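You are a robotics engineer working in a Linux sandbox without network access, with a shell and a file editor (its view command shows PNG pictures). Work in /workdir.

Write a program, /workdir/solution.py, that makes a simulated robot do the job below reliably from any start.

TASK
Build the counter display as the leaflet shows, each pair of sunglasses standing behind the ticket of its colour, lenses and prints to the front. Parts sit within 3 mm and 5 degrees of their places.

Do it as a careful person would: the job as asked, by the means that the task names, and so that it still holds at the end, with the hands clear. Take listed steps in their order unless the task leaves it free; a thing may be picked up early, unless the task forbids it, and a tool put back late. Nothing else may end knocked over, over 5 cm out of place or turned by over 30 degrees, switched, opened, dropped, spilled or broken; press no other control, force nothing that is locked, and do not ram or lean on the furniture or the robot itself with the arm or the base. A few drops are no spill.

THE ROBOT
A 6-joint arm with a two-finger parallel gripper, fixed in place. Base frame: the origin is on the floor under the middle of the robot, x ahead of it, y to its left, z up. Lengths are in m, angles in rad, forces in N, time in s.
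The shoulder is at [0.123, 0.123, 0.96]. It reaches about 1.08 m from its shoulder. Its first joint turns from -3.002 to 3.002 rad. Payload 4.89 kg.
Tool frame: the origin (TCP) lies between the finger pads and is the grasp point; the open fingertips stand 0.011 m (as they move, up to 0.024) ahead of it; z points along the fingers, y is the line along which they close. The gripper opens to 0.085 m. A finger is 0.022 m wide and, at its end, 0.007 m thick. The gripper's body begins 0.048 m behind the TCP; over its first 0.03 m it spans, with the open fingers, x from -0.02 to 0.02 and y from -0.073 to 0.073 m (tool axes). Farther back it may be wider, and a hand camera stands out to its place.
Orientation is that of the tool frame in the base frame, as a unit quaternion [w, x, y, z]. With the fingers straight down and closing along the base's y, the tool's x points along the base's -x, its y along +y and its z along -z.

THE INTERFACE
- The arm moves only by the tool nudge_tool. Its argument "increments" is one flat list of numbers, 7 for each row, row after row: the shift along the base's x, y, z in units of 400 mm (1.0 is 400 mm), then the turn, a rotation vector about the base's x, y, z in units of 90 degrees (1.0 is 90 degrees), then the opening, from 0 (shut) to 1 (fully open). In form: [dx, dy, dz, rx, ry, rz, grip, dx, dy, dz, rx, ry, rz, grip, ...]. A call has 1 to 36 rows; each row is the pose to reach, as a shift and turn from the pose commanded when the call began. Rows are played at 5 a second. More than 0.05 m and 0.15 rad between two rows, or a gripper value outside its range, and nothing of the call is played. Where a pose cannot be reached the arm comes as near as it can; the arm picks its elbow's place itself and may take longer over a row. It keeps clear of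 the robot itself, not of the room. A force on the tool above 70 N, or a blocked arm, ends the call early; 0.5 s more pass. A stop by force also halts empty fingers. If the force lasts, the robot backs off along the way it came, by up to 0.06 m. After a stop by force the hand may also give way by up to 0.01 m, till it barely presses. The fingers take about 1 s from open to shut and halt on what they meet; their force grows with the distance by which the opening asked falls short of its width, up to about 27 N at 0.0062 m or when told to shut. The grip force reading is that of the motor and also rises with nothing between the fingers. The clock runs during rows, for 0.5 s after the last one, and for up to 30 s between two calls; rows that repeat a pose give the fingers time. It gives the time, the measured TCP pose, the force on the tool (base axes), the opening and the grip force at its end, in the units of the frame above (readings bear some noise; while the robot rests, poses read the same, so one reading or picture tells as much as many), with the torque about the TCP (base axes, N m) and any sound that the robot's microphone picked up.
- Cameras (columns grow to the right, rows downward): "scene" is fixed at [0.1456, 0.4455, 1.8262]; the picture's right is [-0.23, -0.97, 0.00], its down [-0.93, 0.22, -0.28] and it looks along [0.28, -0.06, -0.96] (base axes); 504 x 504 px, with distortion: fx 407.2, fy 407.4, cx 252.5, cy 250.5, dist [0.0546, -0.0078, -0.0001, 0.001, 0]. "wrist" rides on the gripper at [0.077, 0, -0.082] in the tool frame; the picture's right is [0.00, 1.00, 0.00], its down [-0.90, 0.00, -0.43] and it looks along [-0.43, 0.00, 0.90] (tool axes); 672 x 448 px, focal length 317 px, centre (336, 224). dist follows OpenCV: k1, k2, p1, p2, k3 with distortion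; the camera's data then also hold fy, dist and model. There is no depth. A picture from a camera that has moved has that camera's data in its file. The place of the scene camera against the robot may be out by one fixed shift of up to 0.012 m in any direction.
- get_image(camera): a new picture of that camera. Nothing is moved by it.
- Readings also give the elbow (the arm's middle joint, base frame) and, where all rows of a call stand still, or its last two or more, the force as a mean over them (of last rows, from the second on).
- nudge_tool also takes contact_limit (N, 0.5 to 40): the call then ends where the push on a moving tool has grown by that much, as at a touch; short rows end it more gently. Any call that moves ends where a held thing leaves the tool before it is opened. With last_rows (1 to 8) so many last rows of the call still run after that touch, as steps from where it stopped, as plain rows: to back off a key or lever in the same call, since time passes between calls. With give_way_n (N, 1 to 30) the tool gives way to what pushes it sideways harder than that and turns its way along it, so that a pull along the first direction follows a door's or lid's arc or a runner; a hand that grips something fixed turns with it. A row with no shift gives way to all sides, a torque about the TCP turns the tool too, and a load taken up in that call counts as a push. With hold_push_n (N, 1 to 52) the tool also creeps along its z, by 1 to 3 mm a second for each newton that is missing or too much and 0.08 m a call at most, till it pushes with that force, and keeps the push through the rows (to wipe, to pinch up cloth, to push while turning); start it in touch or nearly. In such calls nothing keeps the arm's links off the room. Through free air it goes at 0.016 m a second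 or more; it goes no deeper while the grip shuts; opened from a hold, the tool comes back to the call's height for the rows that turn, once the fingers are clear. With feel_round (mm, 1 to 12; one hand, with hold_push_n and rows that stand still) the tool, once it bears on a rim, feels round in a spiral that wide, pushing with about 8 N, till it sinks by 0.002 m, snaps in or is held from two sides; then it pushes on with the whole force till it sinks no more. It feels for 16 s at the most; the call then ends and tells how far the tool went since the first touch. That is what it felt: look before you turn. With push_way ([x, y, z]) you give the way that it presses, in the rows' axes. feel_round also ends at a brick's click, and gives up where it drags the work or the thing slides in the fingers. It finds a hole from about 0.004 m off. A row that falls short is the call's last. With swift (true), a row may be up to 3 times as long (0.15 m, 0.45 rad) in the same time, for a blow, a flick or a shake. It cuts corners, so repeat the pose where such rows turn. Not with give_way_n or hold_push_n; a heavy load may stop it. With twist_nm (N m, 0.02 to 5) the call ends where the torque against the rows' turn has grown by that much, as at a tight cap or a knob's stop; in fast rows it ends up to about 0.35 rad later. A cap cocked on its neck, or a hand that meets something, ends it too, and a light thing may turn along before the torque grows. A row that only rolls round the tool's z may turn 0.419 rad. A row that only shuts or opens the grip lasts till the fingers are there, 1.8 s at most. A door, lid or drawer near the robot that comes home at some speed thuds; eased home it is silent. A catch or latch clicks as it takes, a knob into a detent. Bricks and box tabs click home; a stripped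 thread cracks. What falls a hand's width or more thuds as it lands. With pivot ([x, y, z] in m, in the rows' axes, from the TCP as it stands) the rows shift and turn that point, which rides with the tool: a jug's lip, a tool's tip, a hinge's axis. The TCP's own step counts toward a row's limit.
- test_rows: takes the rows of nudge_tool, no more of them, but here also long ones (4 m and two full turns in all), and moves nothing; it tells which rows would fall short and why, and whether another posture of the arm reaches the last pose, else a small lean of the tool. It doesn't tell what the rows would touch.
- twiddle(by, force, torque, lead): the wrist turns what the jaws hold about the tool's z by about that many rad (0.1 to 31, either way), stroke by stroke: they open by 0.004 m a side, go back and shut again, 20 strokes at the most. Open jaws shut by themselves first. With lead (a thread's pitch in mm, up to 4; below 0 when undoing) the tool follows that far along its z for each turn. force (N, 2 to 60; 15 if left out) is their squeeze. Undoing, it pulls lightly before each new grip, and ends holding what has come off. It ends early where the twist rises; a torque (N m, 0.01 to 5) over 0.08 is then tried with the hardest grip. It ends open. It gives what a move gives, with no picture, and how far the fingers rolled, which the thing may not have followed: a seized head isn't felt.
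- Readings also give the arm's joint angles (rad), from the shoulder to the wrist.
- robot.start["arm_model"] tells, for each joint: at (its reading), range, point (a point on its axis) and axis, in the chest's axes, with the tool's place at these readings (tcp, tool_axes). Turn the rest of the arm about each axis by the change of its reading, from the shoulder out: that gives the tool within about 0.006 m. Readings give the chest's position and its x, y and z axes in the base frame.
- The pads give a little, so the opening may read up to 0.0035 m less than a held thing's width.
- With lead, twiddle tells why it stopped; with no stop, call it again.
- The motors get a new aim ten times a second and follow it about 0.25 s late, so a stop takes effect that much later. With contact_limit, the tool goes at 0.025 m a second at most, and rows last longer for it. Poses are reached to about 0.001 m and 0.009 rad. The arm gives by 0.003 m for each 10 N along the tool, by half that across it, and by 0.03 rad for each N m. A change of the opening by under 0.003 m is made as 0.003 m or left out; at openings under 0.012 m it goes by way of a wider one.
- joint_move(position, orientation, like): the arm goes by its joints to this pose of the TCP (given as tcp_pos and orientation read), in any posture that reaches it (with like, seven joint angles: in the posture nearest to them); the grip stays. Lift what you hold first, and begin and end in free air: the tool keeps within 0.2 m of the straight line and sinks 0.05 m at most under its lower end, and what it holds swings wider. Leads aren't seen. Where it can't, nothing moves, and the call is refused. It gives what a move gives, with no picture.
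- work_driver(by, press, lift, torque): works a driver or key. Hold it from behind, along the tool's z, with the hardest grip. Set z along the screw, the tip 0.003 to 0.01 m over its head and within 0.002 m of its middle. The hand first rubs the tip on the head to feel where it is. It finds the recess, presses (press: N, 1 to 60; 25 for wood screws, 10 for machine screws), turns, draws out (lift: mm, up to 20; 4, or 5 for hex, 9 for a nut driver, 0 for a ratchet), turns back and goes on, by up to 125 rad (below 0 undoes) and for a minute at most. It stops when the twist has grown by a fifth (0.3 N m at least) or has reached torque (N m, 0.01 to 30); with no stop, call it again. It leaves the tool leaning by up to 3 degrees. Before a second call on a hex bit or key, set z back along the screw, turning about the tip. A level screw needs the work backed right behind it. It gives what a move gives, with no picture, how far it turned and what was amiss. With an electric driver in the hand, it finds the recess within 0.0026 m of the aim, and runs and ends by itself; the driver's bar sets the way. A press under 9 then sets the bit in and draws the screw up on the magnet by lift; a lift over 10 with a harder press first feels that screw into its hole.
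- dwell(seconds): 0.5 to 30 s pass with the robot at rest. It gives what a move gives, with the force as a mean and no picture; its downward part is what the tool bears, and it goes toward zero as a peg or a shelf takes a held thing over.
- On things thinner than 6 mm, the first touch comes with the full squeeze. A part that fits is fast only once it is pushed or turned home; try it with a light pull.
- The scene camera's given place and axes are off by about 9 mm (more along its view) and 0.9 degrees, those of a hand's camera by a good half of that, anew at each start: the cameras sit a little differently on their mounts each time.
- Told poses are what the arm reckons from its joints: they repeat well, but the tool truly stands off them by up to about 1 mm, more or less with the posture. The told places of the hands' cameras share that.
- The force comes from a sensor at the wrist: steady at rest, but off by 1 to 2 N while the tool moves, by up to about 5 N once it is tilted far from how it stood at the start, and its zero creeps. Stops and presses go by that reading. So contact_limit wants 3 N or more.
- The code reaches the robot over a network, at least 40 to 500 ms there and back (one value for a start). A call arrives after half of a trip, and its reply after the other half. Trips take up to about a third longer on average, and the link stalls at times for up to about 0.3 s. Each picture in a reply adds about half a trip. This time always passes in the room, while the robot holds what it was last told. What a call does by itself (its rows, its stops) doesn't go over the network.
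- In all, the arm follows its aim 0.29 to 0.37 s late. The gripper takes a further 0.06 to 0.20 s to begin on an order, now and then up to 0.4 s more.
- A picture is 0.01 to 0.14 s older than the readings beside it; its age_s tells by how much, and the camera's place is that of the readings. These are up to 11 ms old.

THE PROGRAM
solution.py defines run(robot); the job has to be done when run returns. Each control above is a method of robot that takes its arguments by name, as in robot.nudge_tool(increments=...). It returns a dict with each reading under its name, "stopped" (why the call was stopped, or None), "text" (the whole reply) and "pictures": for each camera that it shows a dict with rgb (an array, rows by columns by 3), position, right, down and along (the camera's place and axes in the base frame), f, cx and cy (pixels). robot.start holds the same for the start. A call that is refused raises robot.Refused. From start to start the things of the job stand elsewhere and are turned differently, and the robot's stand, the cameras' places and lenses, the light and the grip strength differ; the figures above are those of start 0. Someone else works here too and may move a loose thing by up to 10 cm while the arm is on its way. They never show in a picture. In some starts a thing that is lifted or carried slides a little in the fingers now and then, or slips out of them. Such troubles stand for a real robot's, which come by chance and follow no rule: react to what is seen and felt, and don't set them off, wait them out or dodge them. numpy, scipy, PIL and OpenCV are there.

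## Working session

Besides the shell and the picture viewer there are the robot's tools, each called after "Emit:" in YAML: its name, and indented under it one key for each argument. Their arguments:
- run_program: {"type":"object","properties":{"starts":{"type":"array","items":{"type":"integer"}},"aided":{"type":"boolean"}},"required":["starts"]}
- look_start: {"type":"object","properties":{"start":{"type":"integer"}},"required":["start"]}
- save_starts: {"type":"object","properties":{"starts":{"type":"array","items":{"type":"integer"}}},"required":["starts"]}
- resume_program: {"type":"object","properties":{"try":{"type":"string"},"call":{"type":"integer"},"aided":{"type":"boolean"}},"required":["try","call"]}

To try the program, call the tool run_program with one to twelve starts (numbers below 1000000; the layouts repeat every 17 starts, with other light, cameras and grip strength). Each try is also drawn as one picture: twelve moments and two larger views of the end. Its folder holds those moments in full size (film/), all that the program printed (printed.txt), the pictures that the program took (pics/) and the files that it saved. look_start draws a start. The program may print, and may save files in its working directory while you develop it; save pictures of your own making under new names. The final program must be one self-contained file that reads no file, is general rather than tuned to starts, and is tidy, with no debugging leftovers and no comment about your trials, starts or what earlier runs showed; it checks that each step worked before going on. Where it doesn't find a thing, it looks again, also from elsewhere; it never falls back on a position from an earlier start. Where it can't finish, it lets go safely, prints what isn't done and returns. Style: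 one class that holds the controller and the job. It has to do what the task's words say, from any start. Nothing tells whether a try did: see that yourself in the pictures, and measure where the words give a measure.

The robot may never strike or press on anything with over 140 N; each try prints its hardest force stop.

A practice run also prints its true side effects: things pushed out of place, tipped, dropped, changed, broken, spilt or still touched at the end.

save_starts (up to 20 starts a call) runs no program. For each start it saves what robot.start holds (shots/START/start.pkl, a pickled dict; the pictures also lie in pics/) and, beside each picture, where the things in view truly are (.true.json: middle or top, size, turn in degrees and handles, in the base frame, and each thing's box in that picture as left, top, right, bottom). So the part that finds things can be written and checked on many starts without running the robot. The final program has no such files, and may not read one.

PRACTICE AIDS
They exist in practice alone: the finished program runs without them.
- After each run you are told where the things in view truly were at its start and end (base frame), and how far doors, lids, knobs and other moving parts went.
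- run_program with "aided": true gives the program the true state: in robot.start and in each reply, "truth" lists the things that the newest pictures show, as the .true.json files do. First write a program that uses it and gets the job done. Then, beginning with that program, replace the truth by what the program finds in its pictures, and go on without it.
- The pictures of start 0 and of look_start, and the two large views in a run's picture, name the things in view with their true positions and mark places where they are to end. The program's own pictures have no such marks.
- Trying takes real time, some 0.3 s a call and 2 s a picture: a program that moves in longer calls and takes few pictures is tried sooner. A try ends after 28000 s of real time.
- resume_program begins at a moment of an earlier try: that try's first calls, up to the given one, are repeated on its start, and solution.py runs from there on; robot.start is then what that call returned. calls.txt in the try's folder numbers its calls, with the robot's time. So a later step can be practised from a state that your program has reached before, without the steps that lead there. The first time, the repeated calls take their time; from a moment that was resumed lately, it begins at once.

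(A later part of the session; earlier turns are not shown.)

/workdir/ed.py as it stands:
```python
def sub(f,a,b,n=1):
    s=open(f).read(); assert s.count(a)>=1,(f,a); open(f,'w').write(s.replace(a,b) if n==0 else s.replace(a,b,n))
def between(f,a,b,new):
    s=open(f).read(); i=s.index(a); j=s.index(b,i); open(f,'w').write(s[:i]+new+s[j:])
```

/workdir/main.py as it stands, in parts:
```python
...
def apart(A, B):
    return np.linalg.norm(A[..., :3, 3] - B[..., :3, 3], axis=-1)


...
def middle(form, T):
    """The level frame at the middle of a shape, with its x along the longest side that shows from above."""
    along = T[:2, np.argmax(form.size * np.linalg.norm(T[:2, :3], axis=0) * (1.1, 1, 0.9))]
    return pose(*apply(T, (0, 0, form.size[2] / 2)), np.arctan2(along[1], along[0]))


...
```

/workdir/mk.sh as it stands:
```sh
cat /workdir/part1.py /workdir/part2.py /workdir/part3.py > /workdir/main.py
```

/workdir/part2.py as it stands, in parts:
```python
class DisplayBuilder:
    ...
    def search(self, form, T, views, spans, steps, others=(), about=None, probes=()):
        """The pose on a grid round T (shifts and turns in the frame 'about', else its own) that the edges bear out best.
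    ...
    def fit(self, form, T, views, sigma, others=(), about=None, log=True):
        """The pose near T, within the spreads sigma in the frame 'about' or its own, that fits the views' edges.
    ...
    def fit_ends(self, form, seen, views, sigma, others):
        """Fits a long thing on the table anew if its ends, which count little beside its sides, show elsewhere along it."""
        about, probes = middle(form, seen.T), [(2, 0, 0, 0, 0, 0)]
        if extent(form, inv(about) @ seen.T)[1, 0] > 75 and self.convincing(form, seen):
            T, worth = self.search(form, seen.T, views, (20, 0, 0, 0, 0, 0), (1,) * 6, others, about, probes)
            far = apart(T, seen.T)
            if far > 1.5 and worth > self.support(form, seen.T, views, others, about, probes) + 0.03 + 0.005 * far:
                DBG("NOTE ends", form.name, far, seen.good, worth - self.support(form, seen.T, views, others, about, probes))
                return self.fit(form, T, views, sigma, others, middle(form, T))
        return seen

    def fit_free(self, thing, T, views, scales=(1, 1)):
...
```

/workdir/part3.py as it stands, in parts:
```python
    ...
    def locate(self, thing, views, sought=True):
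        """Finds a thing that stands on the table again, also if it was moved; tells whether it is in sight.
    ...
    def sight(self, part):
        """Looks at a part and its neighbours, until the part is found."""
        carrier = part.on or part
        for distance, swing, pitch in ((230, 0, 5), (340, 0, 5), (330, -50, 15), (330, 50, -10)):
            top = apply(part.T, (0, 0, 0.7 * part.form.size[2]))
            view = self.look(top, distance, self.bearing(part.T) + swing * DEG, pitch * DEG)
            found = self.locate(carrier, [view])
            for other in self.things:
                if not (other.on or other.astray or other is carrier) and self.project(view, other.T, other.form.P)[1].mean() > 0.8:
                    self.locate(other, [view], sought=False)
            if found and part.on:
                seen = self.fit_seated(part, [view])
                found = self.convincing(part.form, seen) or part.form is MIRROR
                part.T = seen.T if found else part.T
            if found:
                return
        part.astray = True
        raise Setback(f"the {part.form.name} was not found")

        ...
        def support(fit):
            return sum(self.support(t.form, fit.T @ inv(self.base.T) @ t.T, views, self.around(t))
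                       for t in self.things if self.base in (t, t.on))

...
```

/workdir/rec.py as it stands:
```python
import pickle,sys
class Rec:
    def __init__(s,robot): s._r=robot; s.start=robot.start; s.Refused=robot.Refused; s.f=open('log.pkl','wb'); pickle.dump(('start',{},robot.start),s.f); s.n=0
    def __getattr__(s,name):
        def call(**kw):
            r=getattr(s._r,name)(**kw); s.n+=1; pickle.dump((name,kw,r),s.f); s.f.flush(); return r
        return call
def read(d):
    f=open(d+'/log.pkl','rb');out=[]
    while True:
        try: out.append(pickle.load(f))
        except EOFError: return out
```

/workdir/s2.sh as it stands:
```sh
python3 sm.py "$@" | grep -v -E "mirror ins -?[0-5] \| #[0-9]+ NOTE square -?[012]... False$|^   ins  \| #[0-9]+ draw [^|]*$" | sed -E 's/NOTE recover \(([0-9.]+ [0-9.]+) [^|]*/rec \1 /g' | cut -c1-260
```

```bash
cd /workdir && python3 - <<'E'
from ed import sub
sub('part2.py','''            T, worth = self.search(form, seen.T, views, (20, 0, 0, 0, 0, 0), (1,) * 6, others, about, probes)
            far = apart(T, seen.T)
            if far > 1.5 and worth > self.support(form, seen.T, views, others, about, probes) + 0.03 + 0.005 * far:
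                DBG("NOTE ends", form.name, far, seen.good, worth - self.support(form, seen.T, views, others, about, probes))
                return self.fit(form, T, views, sigma, others, middle(form, T))
        return seen
''','''            here = self.support(form, seen.T, views, others, about, probes)
            for span, needed in ((48, seen.good + 0.1), (20, 0)):
                T, worth = self.search(form, seen.T, views, (span, 0, 0, 0, 0, 0), (1,) * 6, others, about, probes)
                far = apart(T, seen.T)
                if far > 1.5 and worth > here + 0.03 + 0.005 * min(far, 20):
                    anew = self.fit(form, T, views, sigma, others, middle(form, T))
                    if anew.good >= needed:
                        DBG("NOTE ends", form.name, far, seen.good, anew.good, worth - here)
                        return anew
        return seen
''')
sub('part3.py','''        """Looks at a part and its neighbours, until the part is found."""''','''        """Looks at a part and its neighbours, until the part is found; once more if it has been moved."""''')
sub('part3.py','''            found = self.locate(carrier, [view])
            for other''','''            before = carrier.T
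            found = self.locate(carrier, [view])
            for other''')
sub('part3.py','''            if found:
                return
        part.astray = True''','''            if found and (part.astray or apart(before, carrier.T) < 20):
                return
        part.astray = True''')
E
sh mk.sh; grep -n "self.sight(" part3.py; echo "dict(state='083_start197/state124',seats=[3])" > resume.txt; ls runs/083_start197/state124.pkl
```

```text
796:                self.sight(self.base)
1041:                self.sight(self.base)
1056:                return self.sight(part)
1087:            self.sight(part)
runs/083_start197/state124.pkl
```

Emit:
resume_program:
  try: "083_start197"
  call: 124
  aided: true

```text
start 197: the program ran to its end; ended at 332 s after 28 calls; force stops 0; side effects: none; picture: runs/084_start197/film.png
truly, at the start (base frame, m): display base middle [0.543, 0.598, 0.751], turned -39.0 degrees; short post middle [0.818, 0.159, 0.763], turned -46.0 degrees; display cradle middle [0.109, 0.665, 0.751], turned -51.0 degrees; blue ticket middle [0.327, 0.468, 0.757], turned -46.0 degrees; blue sunglasses middle [0.72, 0.357, 0.764], turned -36.0 degrees; short post middle [0.88, 0.328, 0.763], turned 59.0 degrees; display cradle middle [0.201, 0.724, 0.751], turned -50.0 degrees; yellow ticket middle [0.285, 0.511, 0.757], turned -46.0 degrees; yellow sunglasses middle [0.808, 0.476, 0.764], turned -68.0 degrees; tall post middle [0.716, 0.184, 0.794], turned -43.0 degrees; display cradle middle [0.319, 0.786, 0.751], turned -64.0 degrees; pink ticket middle [0.243, 0.554, 0.757], turned -46.0 degrees; pink sunglasses middle [0.539, 0.254, 0.764], turned 124.0 degrees; tall post middle [0.751, 0.22, 0.794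], turned -43.0 degrees; display cradle middle [0.385, 0.886, 0.751], turned 134.0 degrees; green ticket middle [0.369, 0.425, 0.757], turned -46.0 degrees
truly, at the end (base frame, m): display base middle [0.543, 0.598, 0.751], turned -39.0 degrees; short post middle [0.818, 0.159, 0.763], turned -46.0 degrees; display cradle middle [0.109, 0.665, 0.751], turned -51.0 degrees; blue ticket middle [0.327, 0.468, 0.757], turned -46.0 degrees; blue sunglasses middle [0.72, 0.357, 0.764], turned -36.0 degrees; short post middle [0.88, 0.328, 0.763], turned 59.0 degrees; display cradle middle [0.201, 0.724, 0.751], turned -50.0 degrees; yellow ticket middle [0.285, 0.511, 0.757], turned -46.0 degrees; yellow sunglasses middle [0.808, 0.476, 0.764], turned -68.0 degrees; tall post middle [0.716, 0.184, 0.794], turned -43.0 degrees; display cradle middle [0.319, 0.786, 0.751], turned -64.0 degrees; pink ticket middle [0.243, 0.554, 0.757], turned -46.0 degrees; pink sunglasses middle [0.539, 0.254, 0.764], turned 124.0 degrees; tall post middle [0.751, 0.22, 0.794], turned -43.0 degrees; display cradle middle [0.385, 0.886, 0.751], turned 134.0 degrees; green ticket middle [0.369, 0.425, 0.757], turned -46.0 degrees
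```

```bash
cd /workdir && rm resume.txt; grep -v "travel\|align" runs/084_start197/dbg.txt | cut -c1-170 | head -30
```

```text
#1 ===== header None [0.00 74.0 162.0]
#3 NOTE ends header 39.0 0.52 0.70 0.14
#3 moved? header None 0.32 358 0.70 101.0
#7 lettering header None 92.8 21.5 True
#7 grasp 11.4 [0.00 0.00 48.0] 0.00 40.0
#9 pregrasp 1.00 211 [1.42 0.70 -0.28] [0.00 0.00 -0.17]
#12 gripped 26.0 26.0 [-0.10 -0.20 -0.90] [-0.44 -0.64 0.48]
#13 anchor 0.89 140 [-0.02 0.38 0.01] 0.03
#15 held header  (0.66 0.96 [-0.00 0.03 -0.27] 0.06) 
#17 held header  (0.57 0.99 [-0.00 0.01 -0.24] 0.05) 
#19 held header  (0.56 0.94 [0.00 0.01 -0.28] 0.05) 
#19 base 0.90 194 [0.27 0.68 0.33] 0.06
#19 carrier upright 0.77 220 [-0.14 0.62 -0.13] [0.02 0.15 0.08]
#19 carrier upright 0.81 26 [0.46 0.33 0.03] [-0.13 0.03 -0.10]
#23   move stopped in row 19: the force on the tool changed by as much  [0.19 0.66 5.49] gap 26.0 F [-0.30 -0.50 0.00] ()
#23 insert (0 0) -0.51 [-0.30 -0.50 0.00] [-0.32 0.41 -0.51]
#28 base 0.79 551 [-0.34 -0.31 -0.52] -0.00
#28 placed header 547 (0.94 0.64 [-0.65 1.23 -0.64] [0.12 0.07 0.10]) (0.94 0.64 [-0.65 1.23 -0.64] [0.12 0.07 0.10])
```

Emit:
run_program:
  starts: [206,207,208,209,210,211,212,213,214,215]
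  aided: true

```text
start 206: the program ran to its end; ended at 1230 s after 592 calls; force stops 0; side effects: none; picture: runs/085_start206/film.png
truly, at the start (base frame, m): display base middle [0.573, 0.646, 0.751], turned -40.0 degrees; short post middle [0.87, 0.245, 0.763], turned -169.0 degrees; display cradle middle [0.149, 0.735, 0.751], turned -44.0 degrees; blue ticket middle [0.396, 0.455, 0.757], turned -38.0 degrees; blue sunglasses middle [0.737, 0.419, 0.764], turned -48.0 degrees; short post middle [0.823, 0.164, 0.763], turned -64.0 degrees; display cradle middle [0.26, 0.738, 0.751], turned -38.0 degrees; yellow ticket middle [0.348, 0.491, 0.757], turned -38.0 degrees; yellow sunglasses middle [0.824, 0.503, 0.764], turned -51.0 degrees; tall post middle [0.768, 0.272, 0.794], turned -44.0 degrees; display cradle middle [0.33, 0.826, 0.751], turned -63.0 degrees; pink ticket middle [0.301, 0.528, 0.757], turned -38.0 degrees; pink sunglasses middle [0.577, 0.272, 0.764], turned -75.0 degrees; tall post middle [0.803, 0.308, 0.794], turned -44.0 degrees; display cradle middle [0.428, 0.945, 0.751], turned 35.0 degrees; green ticket middle [0.443, 0.418, 0.757], turned -38.0 degrees
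truly, at the end (base frame, m): display base middle [0.544, 0.613, 0.751], turned -40.0 degrees; display cradle middle [0.57, 0.511, 0.793], turned -40.0 degrees; blue ticket middle [0.427, 0.605, 0.809], turned -40.0 degrees; blue sunglasses middle [0.444, 0.624, 0.822], turned -40.0 degrees; display cradle middle [0.617, 0.566, 0.843], turned -40.0 degrees; yellow ticket middle [0.557, 0.495, 0.808], turned -40.0 degrees; yellow sunglasses middle [0.573, 0.514, 0.822], turned -41.0 degrees; tall post middle [0.489, 0.679, 0.794], turned -40.0 degrees; display cradle middle [0.44, 0.62, 0.793], turned -40.0 degrees; pink ticket middle [0.474, 0.66, 0.859], turned -40.0 degrees; pink sunglasses middle [0.49, 0.68, 0.872], turned -42.0 degrees; tall post middle [0.62, 0.57, 0.794], turned 50.0 degrees; display cradle middle [0.486, 0.675, 0.843], turned -40.0 degrees; green ticket middle [0.604, 0.551, 0.859], turned -40.0 degrees; green sunglasses middle [0.62, 0.57, 0.872], turned -40.0 degrees; grooved upright middle [0.534, 0.718, 0.829], turned 140.0 degrees
Setback in step 7: the ticket left the fingers.

start 207: the program ran to its end; ended at 1328 s after 606 calls; force stops 0; side effects: none; picture: runs/085_start207/film.png
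truly, at the start (base frame, m): display base middle [0.568, 0.59, 0.751], turned -46.0 degrees; short post middle [0.546, 0.404, 0.763], turned -129.0 degrees; display cradle middle [0.217, 0.665, 0.751], turned -38.0 degrees; blue ticket middle [0.41, 0.414, 0.757], turned -44.0 degrees; blue sunglasses middle [0.769, 0.342, 0.764], turned -50.0 degrees; short post middle [0.962, 0.45, 0.763], turned 154.0 degrees; display cradle middle [0.282, 0.722, 0.751], turned -50.0 degrees; yellow ticket middle [0.367, 0.455, 0.757], turned -44.0 degrees; yellow sunglasses middle [0.816, 0.422, 0.764], turned -48.0 degrees; tall post middle [0.784, 0.189, 0.794], turned -44.0 degrees; display cradle middle [0.341, 0.785, 0.751], turned -43.0 degrees; pink ticket middle [0.323, 0.497, 0.757], turned -44.0 degrees; pink sunglasses middle [0.627, 0.241, 0.764], turned -8.0 degrees; tall post middle [0.819, 0.225, 0.794], turned -44.0 degrees; display cradle middle [0.455, 0.868, 0.751], turned -147.0 degrees; green ticket middle [0.454, 0.373, 0.757], turned -44.0 degrees
truly, at the end (base frame, m): display base middle [0.568, 0.59, 0.751], turned -46.0 degrees; display cradle middle [0.583, 0.486, 0.793], turned -45.0 degrees; blue ticket middle [0.451, 0.594, 0.809], turned -46.0 degrees; blue sunglasses middle [0.469, 0.613, 0.822], turned -48.0 degrees; display cradle middle [0.465, 0.608, 0.793], turned -46.0 degrees; yellow ticket middle [0.569, 0.471, 0.809], turned -45.0 degrees; yellow sunglasses middle [0.587, 0.491, 0.822], turned -47.0 degrees; tall post middle [0.52, 0.662, 0.794], turned -46.0 degrees; display cradle middle [0.516, 0.658, 0.843], turned -46.0 degrees; pink ticket middle [0.502, 0.645, 0.859], turned -45.0 degrees; pink sunglasses middle [0.521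, 0.662, 0.872], turned -48.0 degrees; tall post middle [0.639, 0.54, 0.794], turned 44.0 degrees; display cradle middle [0.635, 0.536, 0.843], turned -45.0 degrees; green ticket middle [0.621, 0.522, 0.859], turned -46.0 degrees; green sunglasses middle [0.638, 0.541, 0.872], turned -45.0 degrees; grooved upright middle [0.568, 0.696, 0.829], turned 134.0 degrees
Setback in step 3: the header left the fingers.

start 208: the program ran to its end; ended at 1334 s after 563 calls; force stops 0; side effects: none; picture: runs/085_start208/film.png
truly, at the start (base frame, m): display base middle [0.668, 0.539, 0.751], turned -47.0 degrees; short post middle [0.665, 0.276, 0.763], turned -137.0 degrees; display cradle middle [0.26, 0.683, 0.751], turned 141.0 degrees; blue ticket middle [0.508, 0.39, 0.757], turned -38.0 degrees; blue sunglasses middle [0.835, 0.301, 0.764], turned -45.0 degrees; short post middle [0.898, 0.465, 0.763], turned -3.0 degrees; display cradle middle [0.358, 0.555, 0.751], turned 60.0 degrees; yellow ticket middle [0.461, 0.428, 0.757], turned -38.0 degrees; yellow sunglasses middle [0.868, 0.343, 0.764], turned -47.0 degrees; tall post middle [0.926, 0.152, 0.794], turned -30.0 degrees; display cradle middle [0.392, 0.712, 0.751], turned -44.0 degrees; pink ticket middle [0.414, 0.465, 0.757], turned -38.0 degrees; pink sunglasses middle [0.633, 0.232, 0.764], turned -42.0 degrees; tall post middle [0.951, 0.195, 0.794], turned -30.0 degrees; display cradle middle [0.472, 0.815, 0.751], turned 30.0 degrees; green ticket middle [0.555, 0.353, 0.757], turned -38.0 degrees
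truly, at the end (base frame, m): display base middle [0.645, 0.516, 0.751], turned -47.0 degrees; display cradle middle [0.541, 0.536, 0.793], turned -47.0 degrees; blue ticket middle [0.527, 0.523, 0.809], turned -48.0 degrees; blue sunglasses middle [0.546, 0.541, 0.822], turned -49.0 degrees; display cradle middle [0.658, 0.412, 0.793], turned -47.0 degrees; yellow ticket middle [0.643, 0.399, 0.809], turned -47.0 degrees; yellow sunglasses middle [0.662, 0.417, 0.822], turned -48.0 degrees; tall post middle [0.598, 0.589, 0.794], turned -47.0 degrees; display cradle middle [0.71, 0.462, 0.843], turned -46.0 degrees; pink ticket middle [0.58, 0.572, 0.859], turned -47.0 degrees; pink sunglasses middle [0.599, 0.588, 0.872], turned -47.0 degrees; tall post middle [0.714, 0.466, 0.794], turned 43.0 degrees; display cradle middle [0.594, 0.586, 0.843], turned -47.0 degrees; green ticket middle [0.696, 0.448, 0.859], turned -47.0 degrees; green sunglasses middle [0.715, 0.467, 0.872], turned -47.0 degrees; grooved upright middle [0.647, 0.622, 0.829], turned -47.0 degrees

start 209: the program ran to its end; ended at 1222 s after 548 calls; force stops 0; side effects: none; picture: runs/085_start209/film.png
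truly, at the start (base frame, m): display base middle [0.797, 0.038, 0.751], turned -90.0 degrees; short post middle [0.679, -0.248, 0.763], turned -113.0 degrees; display cradle middle [0.572, 0.382, 0.751], turned 93.0 degrees; blue ticket middle [0.558, 0.064, 0.757], turned -84.0 degrees; blue sunglasses middle [0.746, -0.235, 0.764], turned -90.0 degrees; short post middle [0.841, -0.206, 0.763], turned 98.0 degrees; display cradle middle [0.674, 0.336, 0.751], turned -90.0 degrees; yellow ticket middle [0.551, 0.124, 0.757], turned -84.0 degrees; yellow sunglasses middle [0.926, -0.234, 0.764], turned -123.0 degrees; tall post middle [0.706, -0.405, 0.794], turned -83.0 degrees; display cradle middle [0.766, 0.375, 0.751], turned -83.0 degrees; pink ticket middle [0.545, 0.183, 0.757], turned -84.0 degrees; pink sunglasses middle [0.579, -0.161, 0.764], turned -90.0 degrees; tall post middle [0.756, -0.399, 0.794], turned -83.0 degrees; display cradle middle [0.926, 0.374, 0.751], turned -167.0 degrees; green ticket middle [0.564, 0.004, 0.757], turned -84.0 degrees
truly, at the end (base frame, m): display base middle [0.797, 0.038, 0.751], turned -90.0 degrees; display cradle middle [0.735, -0.046, 0.793], turned -91.0 degrees; blue ticket middle [0.717, 0.123, 0.809], turned -90.0 degrees; blue sunglasses middle [0.743, 0.123, 0.822], turned -92.0 degrees; display cradle middle [0.807, 0.123, 0.843], turned -90.0 degrees; yellow ticket middle [0.715, -0.046, 0.809], turned -91.0 degrees; yellow sunglasses middle [0.741, -0.046, 0.822], turned -91.0 degrees; tall post middle [0.813, 0.123, 0.794], turned -91.0 degrees; display cradle middle [0.736, 0.123, 0.793], turned -90.0 degrees; pink ticket middle [0.788, 0.123, 0.859], turned -90.0 degrees; pink sunglasses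 middle [0.814, 0.123, 0.872], turned -92.0 degrees; tall post middle [0.812, -0.047, 0.794], turned 0.0 degrees; display cradle middle [0.807, -0.047, 0.843], turned -90.0 degrees; green ticket middle [0.787, -0.047, 0.859], turned -90.0 degrees; green sunglasses middle [0.813, -0.047, 0.872], turned -90.0 degrees; grooved upright middle [0.871, 0.112, 0.829], turned 90.0 degrees

start 210: the program ran to its end; ended at 1334 s after 672 calls; force stops 0; side effects: none; picture: runs/085_start210/film.png
truly, at the start (base frame, m): display base middle [0.561, 0.522, 0.751], turned -45.0 degrees; short post middle [0.647, 0.299, 0.763], turned -81.0 degrees; display cradle middle [0.217, 0.601, 0.751], turned 127.0 degrees; blue ticket middle [0.462, 0.322, 0.757], turned -50.0 degrees; blue sunglasses middle [0.779, 0.276, 0.764], turned -53.0 degrees; short post middle [0.683, 0.12, 0.763], turned -121.0 degrees; display cradle middle [0.282, 0.663, 0.751], turned -44.0 degrees; yellow ticket middle [0.424, 0.368, 0.757], turned -50.0 degrees; yellow sunglasses middle [0.828, 0.355, 0.764], turned -51.0 degrees; tall post middle [0.835, 0.144, 0.794], turned -40.0 degrees; display cradle middle [0.36, 0.717, 0.751], turned -51.0 degrees; pink ticket middle [0.386, 0.414, 0.757], turned -50.0 degrees; pink sunglasses middle [0.608, 0.189, 0.764], turned 98.0 degrees; tall post middle [0.867, 0.182, 0.794], turned -40.0 degrees; display cradle middle [0.556, 0.862, 0.751], turned -162.0 degrees; green ticket middle [0.501, 0.276, 0.757], turned -50.0 degrees
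truly, at the end (base frame, m): display base middle [0.561, 0.522, 0.751], turned -45.0 degrees; display cradle middle [0.508, 0.588, 0.843], turned -45.0 degrees; blue ticket middle [0.444, 0.524, 0.809], turned -45.0 degrees; blue sunglasses middle [0.462, 0.543, 0.822], turned -46.0 degrees; display cradle middle [0.458, 0.538, 0.793], turned -45.0 degrees; yellow ticket middle [0.564, 0.405, 0.809], turned -45.0 degrees; yellow sunglasses middle [0.582, 0.423, 0.822], turned -46.0 degrees; tall post middle [0.512, 0.592, 0.794], turned -45.0 degrees; display cradle middle [0.578, 0.418, 0.793], turned -45.0 degrees; pink ticket middle [0.494, 0.575, 0.859], turned -45.0 degrees; pink sunglasses middle [0.513, 0.593, 0.872], turned -46.0 degrees; tall post middle [0.633, 0.473, 0.794], turned 45.0 degrees; display cradle middle [0.629, 0.469, 0.843], turned -45.0 degrees; green ticket middle [0.616, 0.455, 0.859], turned -45.0 degrees; green sunglasses middle [0.632, 0.474, 0.872], turned -45.0 degrees; grooved upright middle [0.561, 0.627, 0.829], turned 135.0 degrees
Setback in step 8: the sunglasses did not go into its seat.

start 211: the program ran to its end; ended at 1280 s after 604 calls; force stops 0; side effects: none; picture: runs/085_start211/film.png
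truly, at the start (base frame, m): display base middle [0.565, 0.52, 0.751], turned -44.0 degrees; short post middle [0.708, 0.115, 0.763], turned -164.0 degrees; display cradle middle [0.203, 0.599, 0.751], turned -41.0 degrees; blue ticket middle [0.444, 0.348, 0.757], turned -39.0 degrees; blue sunglasses middle [0.765, 0.285, 0.764], turned 142.0 degrees; short post middle [0.656, 0.119, 0.763], turned -134.0 degrees; display cradle middle [0.259, 0.663, 0.751], turned -45.0 degrees; yellow ticket middle [0.397, 0.386, 0.757], turned -39.0 degrees; yellow sunglasses middle [0.872, 0.356, 0.764], turned -71.0 degrees; tall post middle [0.862, 0.13, 0.794], turned -50.0 degrees; display cradle middle [0.343, 0.715, 0.751], turned -53.0 degrees; pink ticket middle [0.35, 0.423, 0.757], turned -39.0 degrees; pink sunglasses middle [0.582, 0.2, 0.764], turned -33.0 degrees; tall post middle [0.9, 0.162, 0.794], turned -50.0 degrees; display cradle middle [0.437, 0.878, 0.751], turned -118.0 degrees; green ticket middle [0.491, 0.311, 0.757], turned -39.0 degrees
truly, at the end (base frame, m): display base middle [0.565, 0.52, 0.751], turned -44.0 degrees; display cradle middle [0.461, 0.534, 0.793], turned -43.0 degrees; blue ticket middle [0.448, 0.52, 0.809], turned -43.0 degrees; blue sunglasses middle [0.466, 0.538, 0.822], turned -44.0 degrees; display cradle middle [0.585, 0.417, 0.793], turned -44.0 degrees; yellow ticket middle [0.571, 0.402, 0.809], turned -44.0 degrees; yellow sunglasses middle [0.588, 0.421, 0.822], turned -45.0 degrees; tall post middle [0.515, 0.59, 0.794], turned -44.0 degrees; display cradle middle [0.511, 0.586, 0.843], turned -44.0 degrees; pink ticket middle [0.497, 0.572, 0.859], turned -44.0 degrees; pink sunglasses middle [0.516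, 0.589, 0.872], turned -45.0 degrees; tall post middle [0.638, 0.473, 0.794], turned 46.0 degrees; display cradle middle [0.634, 0.468, 0.843], turned -43.0 degrees; green ticket middle [0.621, 0.454, 0.859], turned -43.0 degrees; green sunglasses middle [0.637, 0.473, 0.872], turned -44.0 degrees; grooved upright middle [0.562, 0.625, 0.829], turned -44.0 degrees
Setback in step 8: the sunglasses does not sit right.

start 212: the program ran to its end; ended at 2514 s after 1052 calls; force stops 0; side effects: none; picture: runs/085_start212/film.png
truly, at the start (base frame, m): display base middle [0.503, 0.61, 0.751], turned -39.0 degrees; short post middle [0.642, 0.199, 0.763], turned -84.0 degrees; display cradle middle [0.158, 0.661, 0.751], turned -49.0 degrees; blue ticket middle [0.372, 0.398, 0.757], turned -47.0 degrees; blue sunglasses middle [0.706, 0.374, 0.764], turned -48.0 degrees; short post middle [0.507, 0.401, 0.763], turned -69.0 degrees; display cradle middle [0.211, 0.731, 0.751], turned -49.0 degrees; yellow ticket middle [0.332, 0.442, 0.757], turned -47.0 degrees; yellow sunglasses middle [0.823, 0.453, 0.764], turned -40.0 degrees; tall post middle [0.843, 0.233, 0.794], turned -40.0 degrees; display cradle middle [0.28, 0.806, 0.751], turned -44.0 degrees; pink ticket middle [0.291, 0.486, 0.757], turned -47.0 degrees; pink sunglasses middle [0.559, 0.267, 0.764], turned 160.0 degrees; tall post middle [0.875, 0.271, 0.794], turned -40.0 degrees; display cradle middle [0.392, 0.893, 0.751], turned 74.0 degrees; green ticket middle [0.413, 0.353, 0.757], turned -47.0 degrees
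truly, at the end (base frame, m): display base middle [0.503, 0.61, 0.751], turned -39.0 degrees; short post middle [0.642, 0.199, 0.763], turned -84.0 degrees; display cradle middle [0.575, 0.565, 0.843], turned -39.0 degrees; blue ticket middle [0.372, 0.398, 0.757], turned -47.0 degrees; blue sunglasses middle [0.706, 0.374, 0.764], turned -48.0 degrees; display cradle middle [0.211, 0.731, 0.751], turned -49.0 degrees; yellow ticket middle [0.517, 0.495, 0.809], turned -43.0 degrees; yellow sunglasses middle [0.534, 0.513, 0.822], turned -42.0 degrees; tall post middle [0.447, 0.676, 0.794], turned -39.0 degrees; display cradle middle [0.53, 0.509, 0.793], turned -43.0 degrees; pink ticket middle [0.431, 0.657, 0.859], turned -39.0 degrees; pink sunglasses middle [0.446, 0.677, 0.872], turned -39.0 degrees; tall post middle [0.579, 0.569, 0.794], turned 51.0 degrees; display cradle middle [0.443, 0.672, 0.843], turned -39.0 degrees; green ticket middle [0.563, 0.55, 0.859], turned -39.0 degrees; green sunglasses middle [0.578, 0.57, 0.872], turned -39.0 degrees
Setback in step 3: the header is no longer where it was.
Setback in step 3: the header left the fingers.
Setback in step 3: the header did not go into its seat.
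Setback in step 3: the header is no longer where it was.
Setback in step 3: the header is no longer where it was.
Setback in step 3: the header is no longer where it was.
Setback in step 3: the header is no longer where it was.
Setback in step 3: the header is no longer where it was.
Setback in step 3: the header is no longer where it was.
Setback in step 3: the header is no longer where it was.
Setback in step 5: the cradle did not go into its seat.
Setback in step 5: the cradle left the fingers.
Setback in step 5: the cradle did not go into its seat.
Not done: step 3, header: the header is no longer where it was.
Not done: step 4, short post: the short post has fallen over.
Not done: step 5, cradle: it was not reached.
Not done: step 7, blue ticket: it was not reached.
Not done: step 8, blue sunglasses: it was not reached.

start 213: the program ran to its end; ended at 1261 s after 584 calls; force stops 0; side effects: none; picture: runs/085_start213/film.png
truly, at the start (base frame, m): display base middle [0.552, 0.587, 0.751], turned -48.0 degrees; short post middle [0.942, 0.313, 0.763], turned -117.0 degrees; display cradle middle [0.202, 0.607, 0.751], turned 132.0 degrees; blue ticket middle [0.392, 0.375, 0.757], turned -45.0 degrees; blue sunglasses middle [0.688, 0.342, 0.764], turned -58.0 degrees; short post middle [0.994, 0.278, 0.763], turned -79.0 degrees; display cradle middle [0.233, 0.697, 0.751], turned -40.0 degrees; yellow ticket middle [0.349, 0.417, 0.757], turned -45.0 degrees; yellow sunglasses middle [0.806, 0.418, 0.764], turned -73.0 degrees; tall post middle [0.781, 0.18, 0.794], turned -45.0 degrees; display cradle middle [0.306, 0.742, 0.751], turned -48.0 degrees; pink ticket middle [0.307, 0.459, 0.757], turned -45.0 degrees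; pink sunglasses middle [0.589, 0.217, 0.764], turned 159.0 degrees; tall post middle [0.817, 0.216, 0.794], turned -45.0 degrees; display cradle middle [0.384, 0.823, 0.751], turned 100.0 degrees; green ticket middle [0.435, 0.333, 0.757], turned -45.0 degrees
truly, at the end (base frame, m): display base middle [0.552, 0.587, 0.751], turned -48.0 degrees; display cradle middle [0.503, 0.657, 0.843], turned -48.0 degrees; blue ticket middle [0.435, 0.597, 0.809], turned -49.0 degrees; blue sunglasses middle [0.454, 0.614, 0.822], turned -50.0 degrees; display cradle middle [0.563, 0.482, 0.793], turned -48.0 degrees; yellow ticket middle [0.548, 0.469, 0.809], turned -48.0 degrees; yellow sunglasses middle [0.567, 0.486, 0.822], turned -49.0 degrees; tall post middle [0.507, 0.661, 0.794], turned -48.0 degrees; display cradle middle [0.617, 0.529, 0.843], turned -48.0 degrees; pink ticket middle [0.489, 0.644, 0.859], turned -48.0 degrees; pink sunglasses middle [0.508, 0.661, 0.872], turned -50.0 degrees; tall post middle [0.621, 0.533, 0.794], turned 132.0 degrees; display cradle middle [0.45, 0.61, 0.793], turned -49.0 degrees; green ticket middle [0.602, 0.517, 0.859], turned -48.0 degrees; green sunglasses middle [0.621, 0.533, 0.872], turned -48.0 degrees; grooved upright middle [0.558, 0.692, 0.829], turned 131.0 degrees

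start 214: the program ran to its end; ended at 1230 s after 601 calls; force stops 0; side effects: none; picture: runs/085_start214/film.png
truly, at the start (base frame, m): display base middle [0.543, 0.598, 0.751], turned -39.0 degrees; short post middle [0.818, 0.159, 0.763], turned -46.0 degrees; display cradle middle [0.109, 0.665, 0.751], turned -51.0 degrees; blue ticket middle [0.327, 0.468, 0.757], turned -46.0 degrees; blue sunglasses middle [0.72, 0.357, 0.764], turned -36.0 degrees; short post middle [0.88, 0.328, 0.763], turned 59.0 degrees; display cradle middle [0.201, 0.724, 0.751], turned -50.0 degrees; yellow ticket middle [0.285, 0.511, 0.757], turned -46.0 degrees; yellow sunglasses middle [0.808, 0.476, 0.764], turned -68.0 degrees; tall post middle [0.716, 0.184, 0.794], turned -43.0 degrees; display cradle middle [0.319, 0.786, 0.751], turned -64.0 degrees; pink ticket middle [0.243, 0.554, 0.757], turned -46.0 degrees; pink sunglasses middle [0.539, 0.254, 0.764], turned 124.0 degrees; tall post middle [0.751, 0.22, 0.794], turned -43.0 degrees; display cradle middle [0.385, 0.886, 0.751], turned 134.0 degrees; green ticket middle [0.369, 0.425, 0.757], turned -46.0 degrees
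truly, at the end (base frame, m): display base middle [0.543, 0.598, 0.751], turned -39.0 degrees; display cradle middle [0.57, 0.497, 0.793], turned -39.0 degrees; blue ticket middle [0.426, 0.589, 0.809], turned -40.0 degrees; blue sunglasses middle [0.442, 0.607, 0.822], turned -41.0 degrees; display cradle middle [0.438, 0.604, 0.793], turned -40.0 degrees; yellow ticket middle [0.557, 0.482, 0.809], turned -39.0 degrees; yellow sunglasses middle [0.573, 0.501, 0.822], turned -41.0 degrees; tall post middle [0.487, 0.664, 0.794], turned -39.0 degrees; display cradle middle [0.614, 0.552, 0.843], turned -39.0 degrees; pink ticket middle [0.471, 0.644, 0.859], turned -39.0 degrees; pink sunglasses middle [0.488, 0.664, 0.872], turned -40.0 degrees; tall post middle [0.618, 0.557, 0.794], turned -129.0 degrees; display cradle middle [0.483, 0.659, 0.843], turned -39.0 degrees; green ticket middle [0.602, 0.537, 0.859], turned -40.0 degrees; green sunglasses middle [0.619, 0.556, 0.872], turned -39.0 degrees; grooved upright middle [0.531, 0.703, 0.829], turned 141.0 degrees

start 215: the program ran to its end; ended at 1675 s after 714 calls; force stops 0; side effects: none; picture: runs/085_start215/film.png
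truly, at the start (base frame, m): display base middle [0.532, 0.659, 0.751], turned 140.0 degrees; short post middle [0.841, 0.193, 0.763], turned -2.0 degrees; display cradle middle [0.223, 0.644, 0.751], turned -58.0 degrees; blue ticket middle [0.39, 0.454, 0.757], turned -47.0 degrees; blue sunglasses middle [0.738, 0.391, 0.764], turned -48.0 degrees; short post middle [0.883, 0.527, 0.763], turned 107.0 degrees; display cradle middle [0.238, 0.761, 0.751], turned -45.0 degrees; yellow ticket middle [0.349, 0.498, 0.757], turned -47.0 degrees; yellow sunglasses middle [0.766, 0.468, 0.764], turned 120.0 degrees; tall post middle [0.765, 0.236, 0.794], turned -43.0 degrees; display cradle middle [0.299, 0.823, 0.751], turned -45.0 degrees; pink ticket middle [0.308, 0.542, 0.757], turned -47.0 degrees; pink sunglasses middle [0.58, 0.319, 0.764], turned 127.0 degrees; tall post middle [0.8, 0.273, 0.794], turned -43.0 degrees; display cradle middle [0.389, 0.918, 0.751], turned 117.0 degrees; green ticket middle [0.431, 0.41, 0.757], turned -47.0 degrees
truly, at the end (base frame, m): display base middle [0.532, 0.659, 0.751], turned 140.0 degrees; display cradle middle [0.507, 0.761, 0.793], turned 139.0 degrees; blue ticket middle [0.65, 0.665, 0.809], turned 139.0 degrees; blue sunglasses middle [0.634, 0.647, 0.822], turned 138.0 degrees; display cradle middle [0.591, 0.596, 0.843], turned 140.0 degrees; yellow ticket middle [0.52, 0.776, 0.809], turned 139.0 degrees; yellow sunglasses middle [0.504, 0.757, 0.822], turned 140.0 degrees; tall post middle [0.587, 0.592, 0.794], turned 50.0 degrees; display cradle middle [0.461, 0.707, 0.843], turned 140.0 degrees; pink ticket middle [0.604, 0.611, 0.859], turned 140.0 degrees; pink sunglasses middle [0.587,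 0.592, 0.872], turned 138.0 degrees; display cradle middle [0.637, 0.651, 0.793], turned 140.0 degrees; green ticket middle [0.473, 0.722, 0.858], turned 140.0 degrees; green sunglasses middle [0.457, 0.703, 0.872], turned 140.0 degrees; grooved upright middle [0.541, 0.554, 0.829], turned 140.0 degrees; grooved upright middle [0.427, 0.651, 0.829], turned -40.0 degrees
Setback in step 3: the header is no longer where it was.
Setback in step 7: no grasp was found for the ticket.
Setback in step 7: no grasp was found for the ticket.
Setback in step 7: no grasp was found for the ticket.
Setback in step 7: no grasp was found for the ticket.
Setback in step 7: no grasp was found for the ticket.
Setback in step 7: no grasp was found for the ticket.
Setback in step 7: no grasp was found for the ticket.
Setback in step 7: no grasp was found for the ticket.
Setback in step 7: no grasp was found for the ticket.
Setback in step 7: no grasp was found for the ticket.
Setback in step 7: no grasp was found for the ticket.
Setback in step 7: no grasp was found for the ticket.
Setback in step 7: no grasp was found for the ticket.
Setback in step 7: no grasp was found for the ticket.
Setback in step 7: no grasp was found for the ticket.
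Setback in step 7: no grasp was found for the ticket.
Setback in step 7: no grasp was found for the ticket.
Setback in step 7: no grasp was found for the ticket.
Setback in step 8: the sunglasses does not sit right.
Setback in step 8: the sunglasses does not sit right.
Not done: step 7, blue ticket: no grasp was found for the ticket.
Not done: step 7, yellow ticket: no grasp was found for the ticket.
```

```bash
cd /workdir; sh s2.sh 085 | grep -v "ins [0-9] [0-9] | $" | cut -c1-220 | head -70
```

```text
== 085_start206 
  #95 mirror ins 1 | #111 NOTE square 3.80 False | #118 NOTE square 0.10 False
  #353 ticket blue ins  | #364 SETBACK the ticket left the fingers
  #364 ticket blue ins 6 | #371 rec 0.79 0.63 
  truth n=15 bad=0 
== 085_start207 
  #118 header ins  | #133 SETBACK the header left the fingers
  #133 header ins -0 | #140 rec 0.96 0.59 
  #565 sunglasses green ins 2 | #594 draw [2.50 2.45 0.00] 5.00
  truth n=15 bad=0 
== 085_start208 
  truth n=15 bad=0 
== 085_start209 
  truth n=15 bad=0 
== 085_start210 
  #194 short post ins -0 | #204 slid x-0.0 z3.3 r-0 g0.79
  #268 cradle ins 1 | #280 slid x-0.4 z5.3 r1 g0.89
  #541 sunglasses green ins 2 | #572 NOTE final sunglasses pink [-85.0 15.7]
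  #572 sunglasses pink ins 2 | #600 NOTE final sunglasses green [85.0 15.7]
  #600 sunglasses green ins 6 7 6 6 | #610 slid x0.1 z1.9 r5 g0.74 | #657 slidJ x0.4 z1.7 r3 g0.70 | #657 SETBACK the sunglasses did not go into its seat
  truth n=15 bad=0 
== 085_start211 
  #515 sunglasses pink ins 2 | #542 placed sunglasses 1127 (0.78 0.47 [2.28 -0.11 0.16] [-0.27 -0.02 -0.52]) (0.78 0.47 [2.27 -0.09 0.26] [-0.13 -0.04 -0.54]) | #542 SETBACK the sunglasses does not sit right
  #563 sunglasses green ins 2 | #592 draw [2.41 2.54 0.00] 5.00
  truth n=15 bad=0 
== 085_start212 Not done: step 3, header: the header is no longer where it was. | Not done: step 4, short post: the short post has fallen over. | Not done: step 5, cradle: it was n
  #63 upright ins 0 | #65 NOTE ends post rack 8.00 0.53 0.59 0.19
  #87 mirror ins 149 -0 | #103 NOTE square 5.46 False | #110 NOTE square 0.27 False | #129 NOTE square -0.33 True | #136 NOTE square -0.11 False | #140 NOTE end 4.00 0.26
  #155 header ins  | #163 SETBACK the header is no longer where it was
  #178 header ins 10 9 9 9 9 9 9 9 10 | #185 NOTE recover | #191 NOTE ends header 25.0 0.51 0.63 0.13 | #191 NOTE recover | #197 NOTE ends header 36.0 0.65 0.89 0.14 | #197 rec 0.89 0.62 | #203 NOTE ends header 3.00 0.60
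  #456 short post ins  | #458 NOTE stand up 4.54 [0.00 0.00 1.00] [116.6 -167.6] [[0.00 0.00 -1
  #651 short post ins 0 | #658 rec 0.74 0.63 
  #683 cradle ins  | #725 SETBACK the cradle did not go into its seat
  #739 cradle ins 10 | #746 rec 0.85 0.70 | #789 slidJ x0.6 z2.8 r-7 g0.94 | #791 SETBACK the cradle did not go into its seat
  truth n=14 bad=5 blue ticket [ -53. -166.  -52.] yaw-8 tilt0; blue sunglasses [221.   0. -58.] yaw-9 tilt0; display cradle [-218.  -28.  -42.] yaw-10 tilt0
== 085_start213 
  #166 tall post ins 13 0 | 
  #539 sunglasses green ins 2 | #569 NOTE final ticket blue [-85.0 -81.5] | #569 draw [2.62 2.32 0.00] 5.00
  truth n=15 bad=0 
== 085_start214 
   ins  | #39 NOTE ends mirror stand 18.0 0.49 0.67 0.19
  #39 upright ins 1 | #49 slid x-0.1 z12.7 r0 g0.86
  #172 tall post ins 1 | #182 slid x0.3 z12.7 r0 g0.92
  #195 short post ins 13 0 | 
  #475 sunglasses blue ins 2 | #487 slid x-4.1 z0.5 r2 g0.85
  #552 sunglasses green ins 2 | #583 draw [2.22 2.71 0.00] 5.00 | #589 draw [2.22 2.71 0.00] 5.00
  truth n=15 bad=0 
== 085_start215 Not done: step 7, blue ticket: no grasp was found for the ticket. | Not done: step 7, yellow ticket: no grasp was found for the ticket.
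  #119 header ins  | #125 SETBACK the header is no longer where it was
  #125 header ins -0 | #127 NOTE ends header 20.0 0.62 0.83 0.18 | #127 moved? header None 0.16 356 0.83 58.4
  #228 short post ins -0 | #251 travel 250 240 -3.08 [19.4 21.7]
  #554 sunglasses green ins 3 | #587 NOTE final ticket blue [-85.0 -81.5] | #587 NOTE final ticket yellow [85.0 -81.5]
  #587 ticket blue ins  | #587 SETBACK no grasp was found for the ticket
  #587 ticket yellow ins  | #587 SETBACK no grasp was found for the ticket
  #587 ticket yellow ins  | #587 SETBACK no grasp was found for the ticket | #593 NOTE final sunglasses blue [-85.0 -56.3] | #593 NOTE final sunglasses yellow [85.0 -56.3]
  #617 sunglasses yellow ins 3 | #641 placed sunglasses 1155 (0.48 0.44 [-0.80 -3.64 1.24] [4.86 0.13 0.81]) (0.54 0.45 [-0.23 -2.76 2.48] [7.81 -0.23 0.69]) | #641 SETBACK the sunglasses does not sit right
  #641 sunglasses yellow ins 2 | #668 NOTE final sunglasses yellow [85.0 -56.3]
  #668 sunglasses yellow ins 2 | #689 placed sunglasses 1183 (0.60 0.44 [1.24 -2.16 1.39] [4.77 0.86 0.47]) (0.61 0.47 [0.86 -2.15 2.08] [4.71 0.91 0.48]) | #689 SETBACK the sunglasses does not sit right
  truth n=15 bad=0 
```

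```bash
cd /workdir; sed -n '/^#155/,/^#460/p' runs/085_start212/dbg.txt | grep -v "travel\|align\|move stopped\|carrier\|base \|push on" | cut -c1-210 | awk 'NR<42' ; python3 - <<'E'
import rec,numpy as np
L=rec.read('runs/085_start212');last=None
for n,(a,k,r) in enumerate(L[:470]):
    tr=r.get('truth') or [];tr=tr['things'] if isinstance(tr,dict) else tr
    for t in tr:
        if 'header' in t['name'] and (t['centre'],t['yaw'])!=last and not 220<n<300: last=(t['centre'],t['yaw']);print(n,last,t['tilt'])
E
```

```text
#155 placed mirror 565 (0.87 0.66 [-0.43 1.35 0.02] [0.32 -0.22 0.04]) (0.87 0.66 [-0.43 1.35 0.02] [0.32 -0.22 0.04])
#155 ===== header None [0.00 74.0 162.0]
#159 lettering header None 3.37 9.50 False
#161 lettering header None 3.38 22.5 True
#161 grasp 5.84 [0.00 0.00 39.0] 0.00 48.0
#163 pregrasp 0.32 204 [-3.01 2.71 -0.00] [0.00 -0.00 -1.94]
#163 SETBACK the header is no longer where it was
#163 ===== header None [0.00 74.0 162.0]
#165 moved? header None 0.21 356 0.97 53.9
#169 lettering header None 83.7 16.0 False
#169 grasp 7.15 [0.00 0.00 39.0] 0.00 48.0
#171 pregrasp 0.91 207 [-0.15 0.12 -0.11] [-0.00 0.00 -0.20]
#174 gripped 26.0 26.0 [0.20 0.20 0.30] [0.41 -0.05 -0.33]
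#175 anchor 0.98 137 [0.00 0.13 -0.02] -0.01
#177 held header  (0.67 0.99 [0.00 -0.00 0.54] 0.06) 
#178 SETBACK the header left the fingers
#178 ===== header None [0.00 74.0 162.0]
#185 NOTE recover
#191 NOTE ends header 25.0 0.51 0.63 0.13
#191 NOTE recover
#197 NOTE ends header 36.0 0.65 0.89 0.14
#197 NOTE recover (0.89 0.62 953 None [-99.1 -73.2 -139.4] [-0.00 0.00 1.00]) (0.74 0.62 1572 None [-99.0 -73.4 -139.7] [0.00 -0.00 -1.00]) (0.91 0.57 953 None [-99.2 -73.2 -139.5] [-0.00 0.00 1.00])
#203 NOTE ends header 3.00 0.60 0.52 0.06
#203 NOTE recover (0.84 0.53 1083 None [0.44 -0.21 0.02] [-0.00 -0.00 1.00]) (0.85 0.49 1083 None [0.48 -0.23 0.17] [0.00 -0.00 1.00]) (0.64 0.47 132 None [227.9 -49.9 -4.68] [-0.00 0.80 -0.50])
#205 lettering header None 2.68 26.5 False
#207 lettering header None 31.1 14.5 True
#207 grasp 4.96 [0.00 0.00 39.0] 0.00 48.0
#209 pregrasp 0.98 207 [-0.02 0.17 -0.37] [0.00 0.00 -0.01]
#212 gripped 26.0 26.0 [1.20 0.80 -0.90] [-0.02 0.00 -0.27]
#213 anchor 0.97 138 [0.03 0.26 -0.02] -0.06
#215 held header  (0.52 0.88 [-0.00 -0.01 0.36] -0.09) 
#218 held header  (0.52 0.98 [0.00 -0.08 0.15] 0.07) 
#220 held header  (0.47 0.93 [-0.00 -0.07 0.19] 0.04) 
#226 insert (0 0) 9.60 [0.50 0.70 -0.30] [0.39 0.15 9.60]
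#228 held header J (0.57 0.96 [0.00 -0.02 0.44] -0.05) 
#230 held header J (0.54 0.94 [-0.00 -0.08 0.01] 0.10) 
#232 held header  (0.52 0.99 [0.00 -0.10 0.12] 0.07) 
#234 held header  (0.47 0.93 [-0.00 -0.08 0.21] 0.04) 
#240 insert (0 0) 9.39 [1.50 -0.60 -0.30] [0.13 -0.16 9.39]
#242 held header J (0.58 0.97 [0.00 -0.04 0.44] -0.06) 
#247 insert (1.20 0) 9.29 [0.80 -0.40 -0.20] [1.22 1.18 9.06]
```

```bash
cd /workdir && python3 viz.py runs/085_start212 0.8 3 157 161 163 165 173 177
```

```text
Traceback (most recent call last):
  File "/workdir/viz.py", line 40, in <module>
    ims=[overlay(c,V[int(a[0])],items(F,int(a[0]),(a[1] or '-') if len(a)>1 else None),s,25 if len(a)>1 else None) for a in specs]
                   ~^^^^^^^^^^^
KeyError: 173
```

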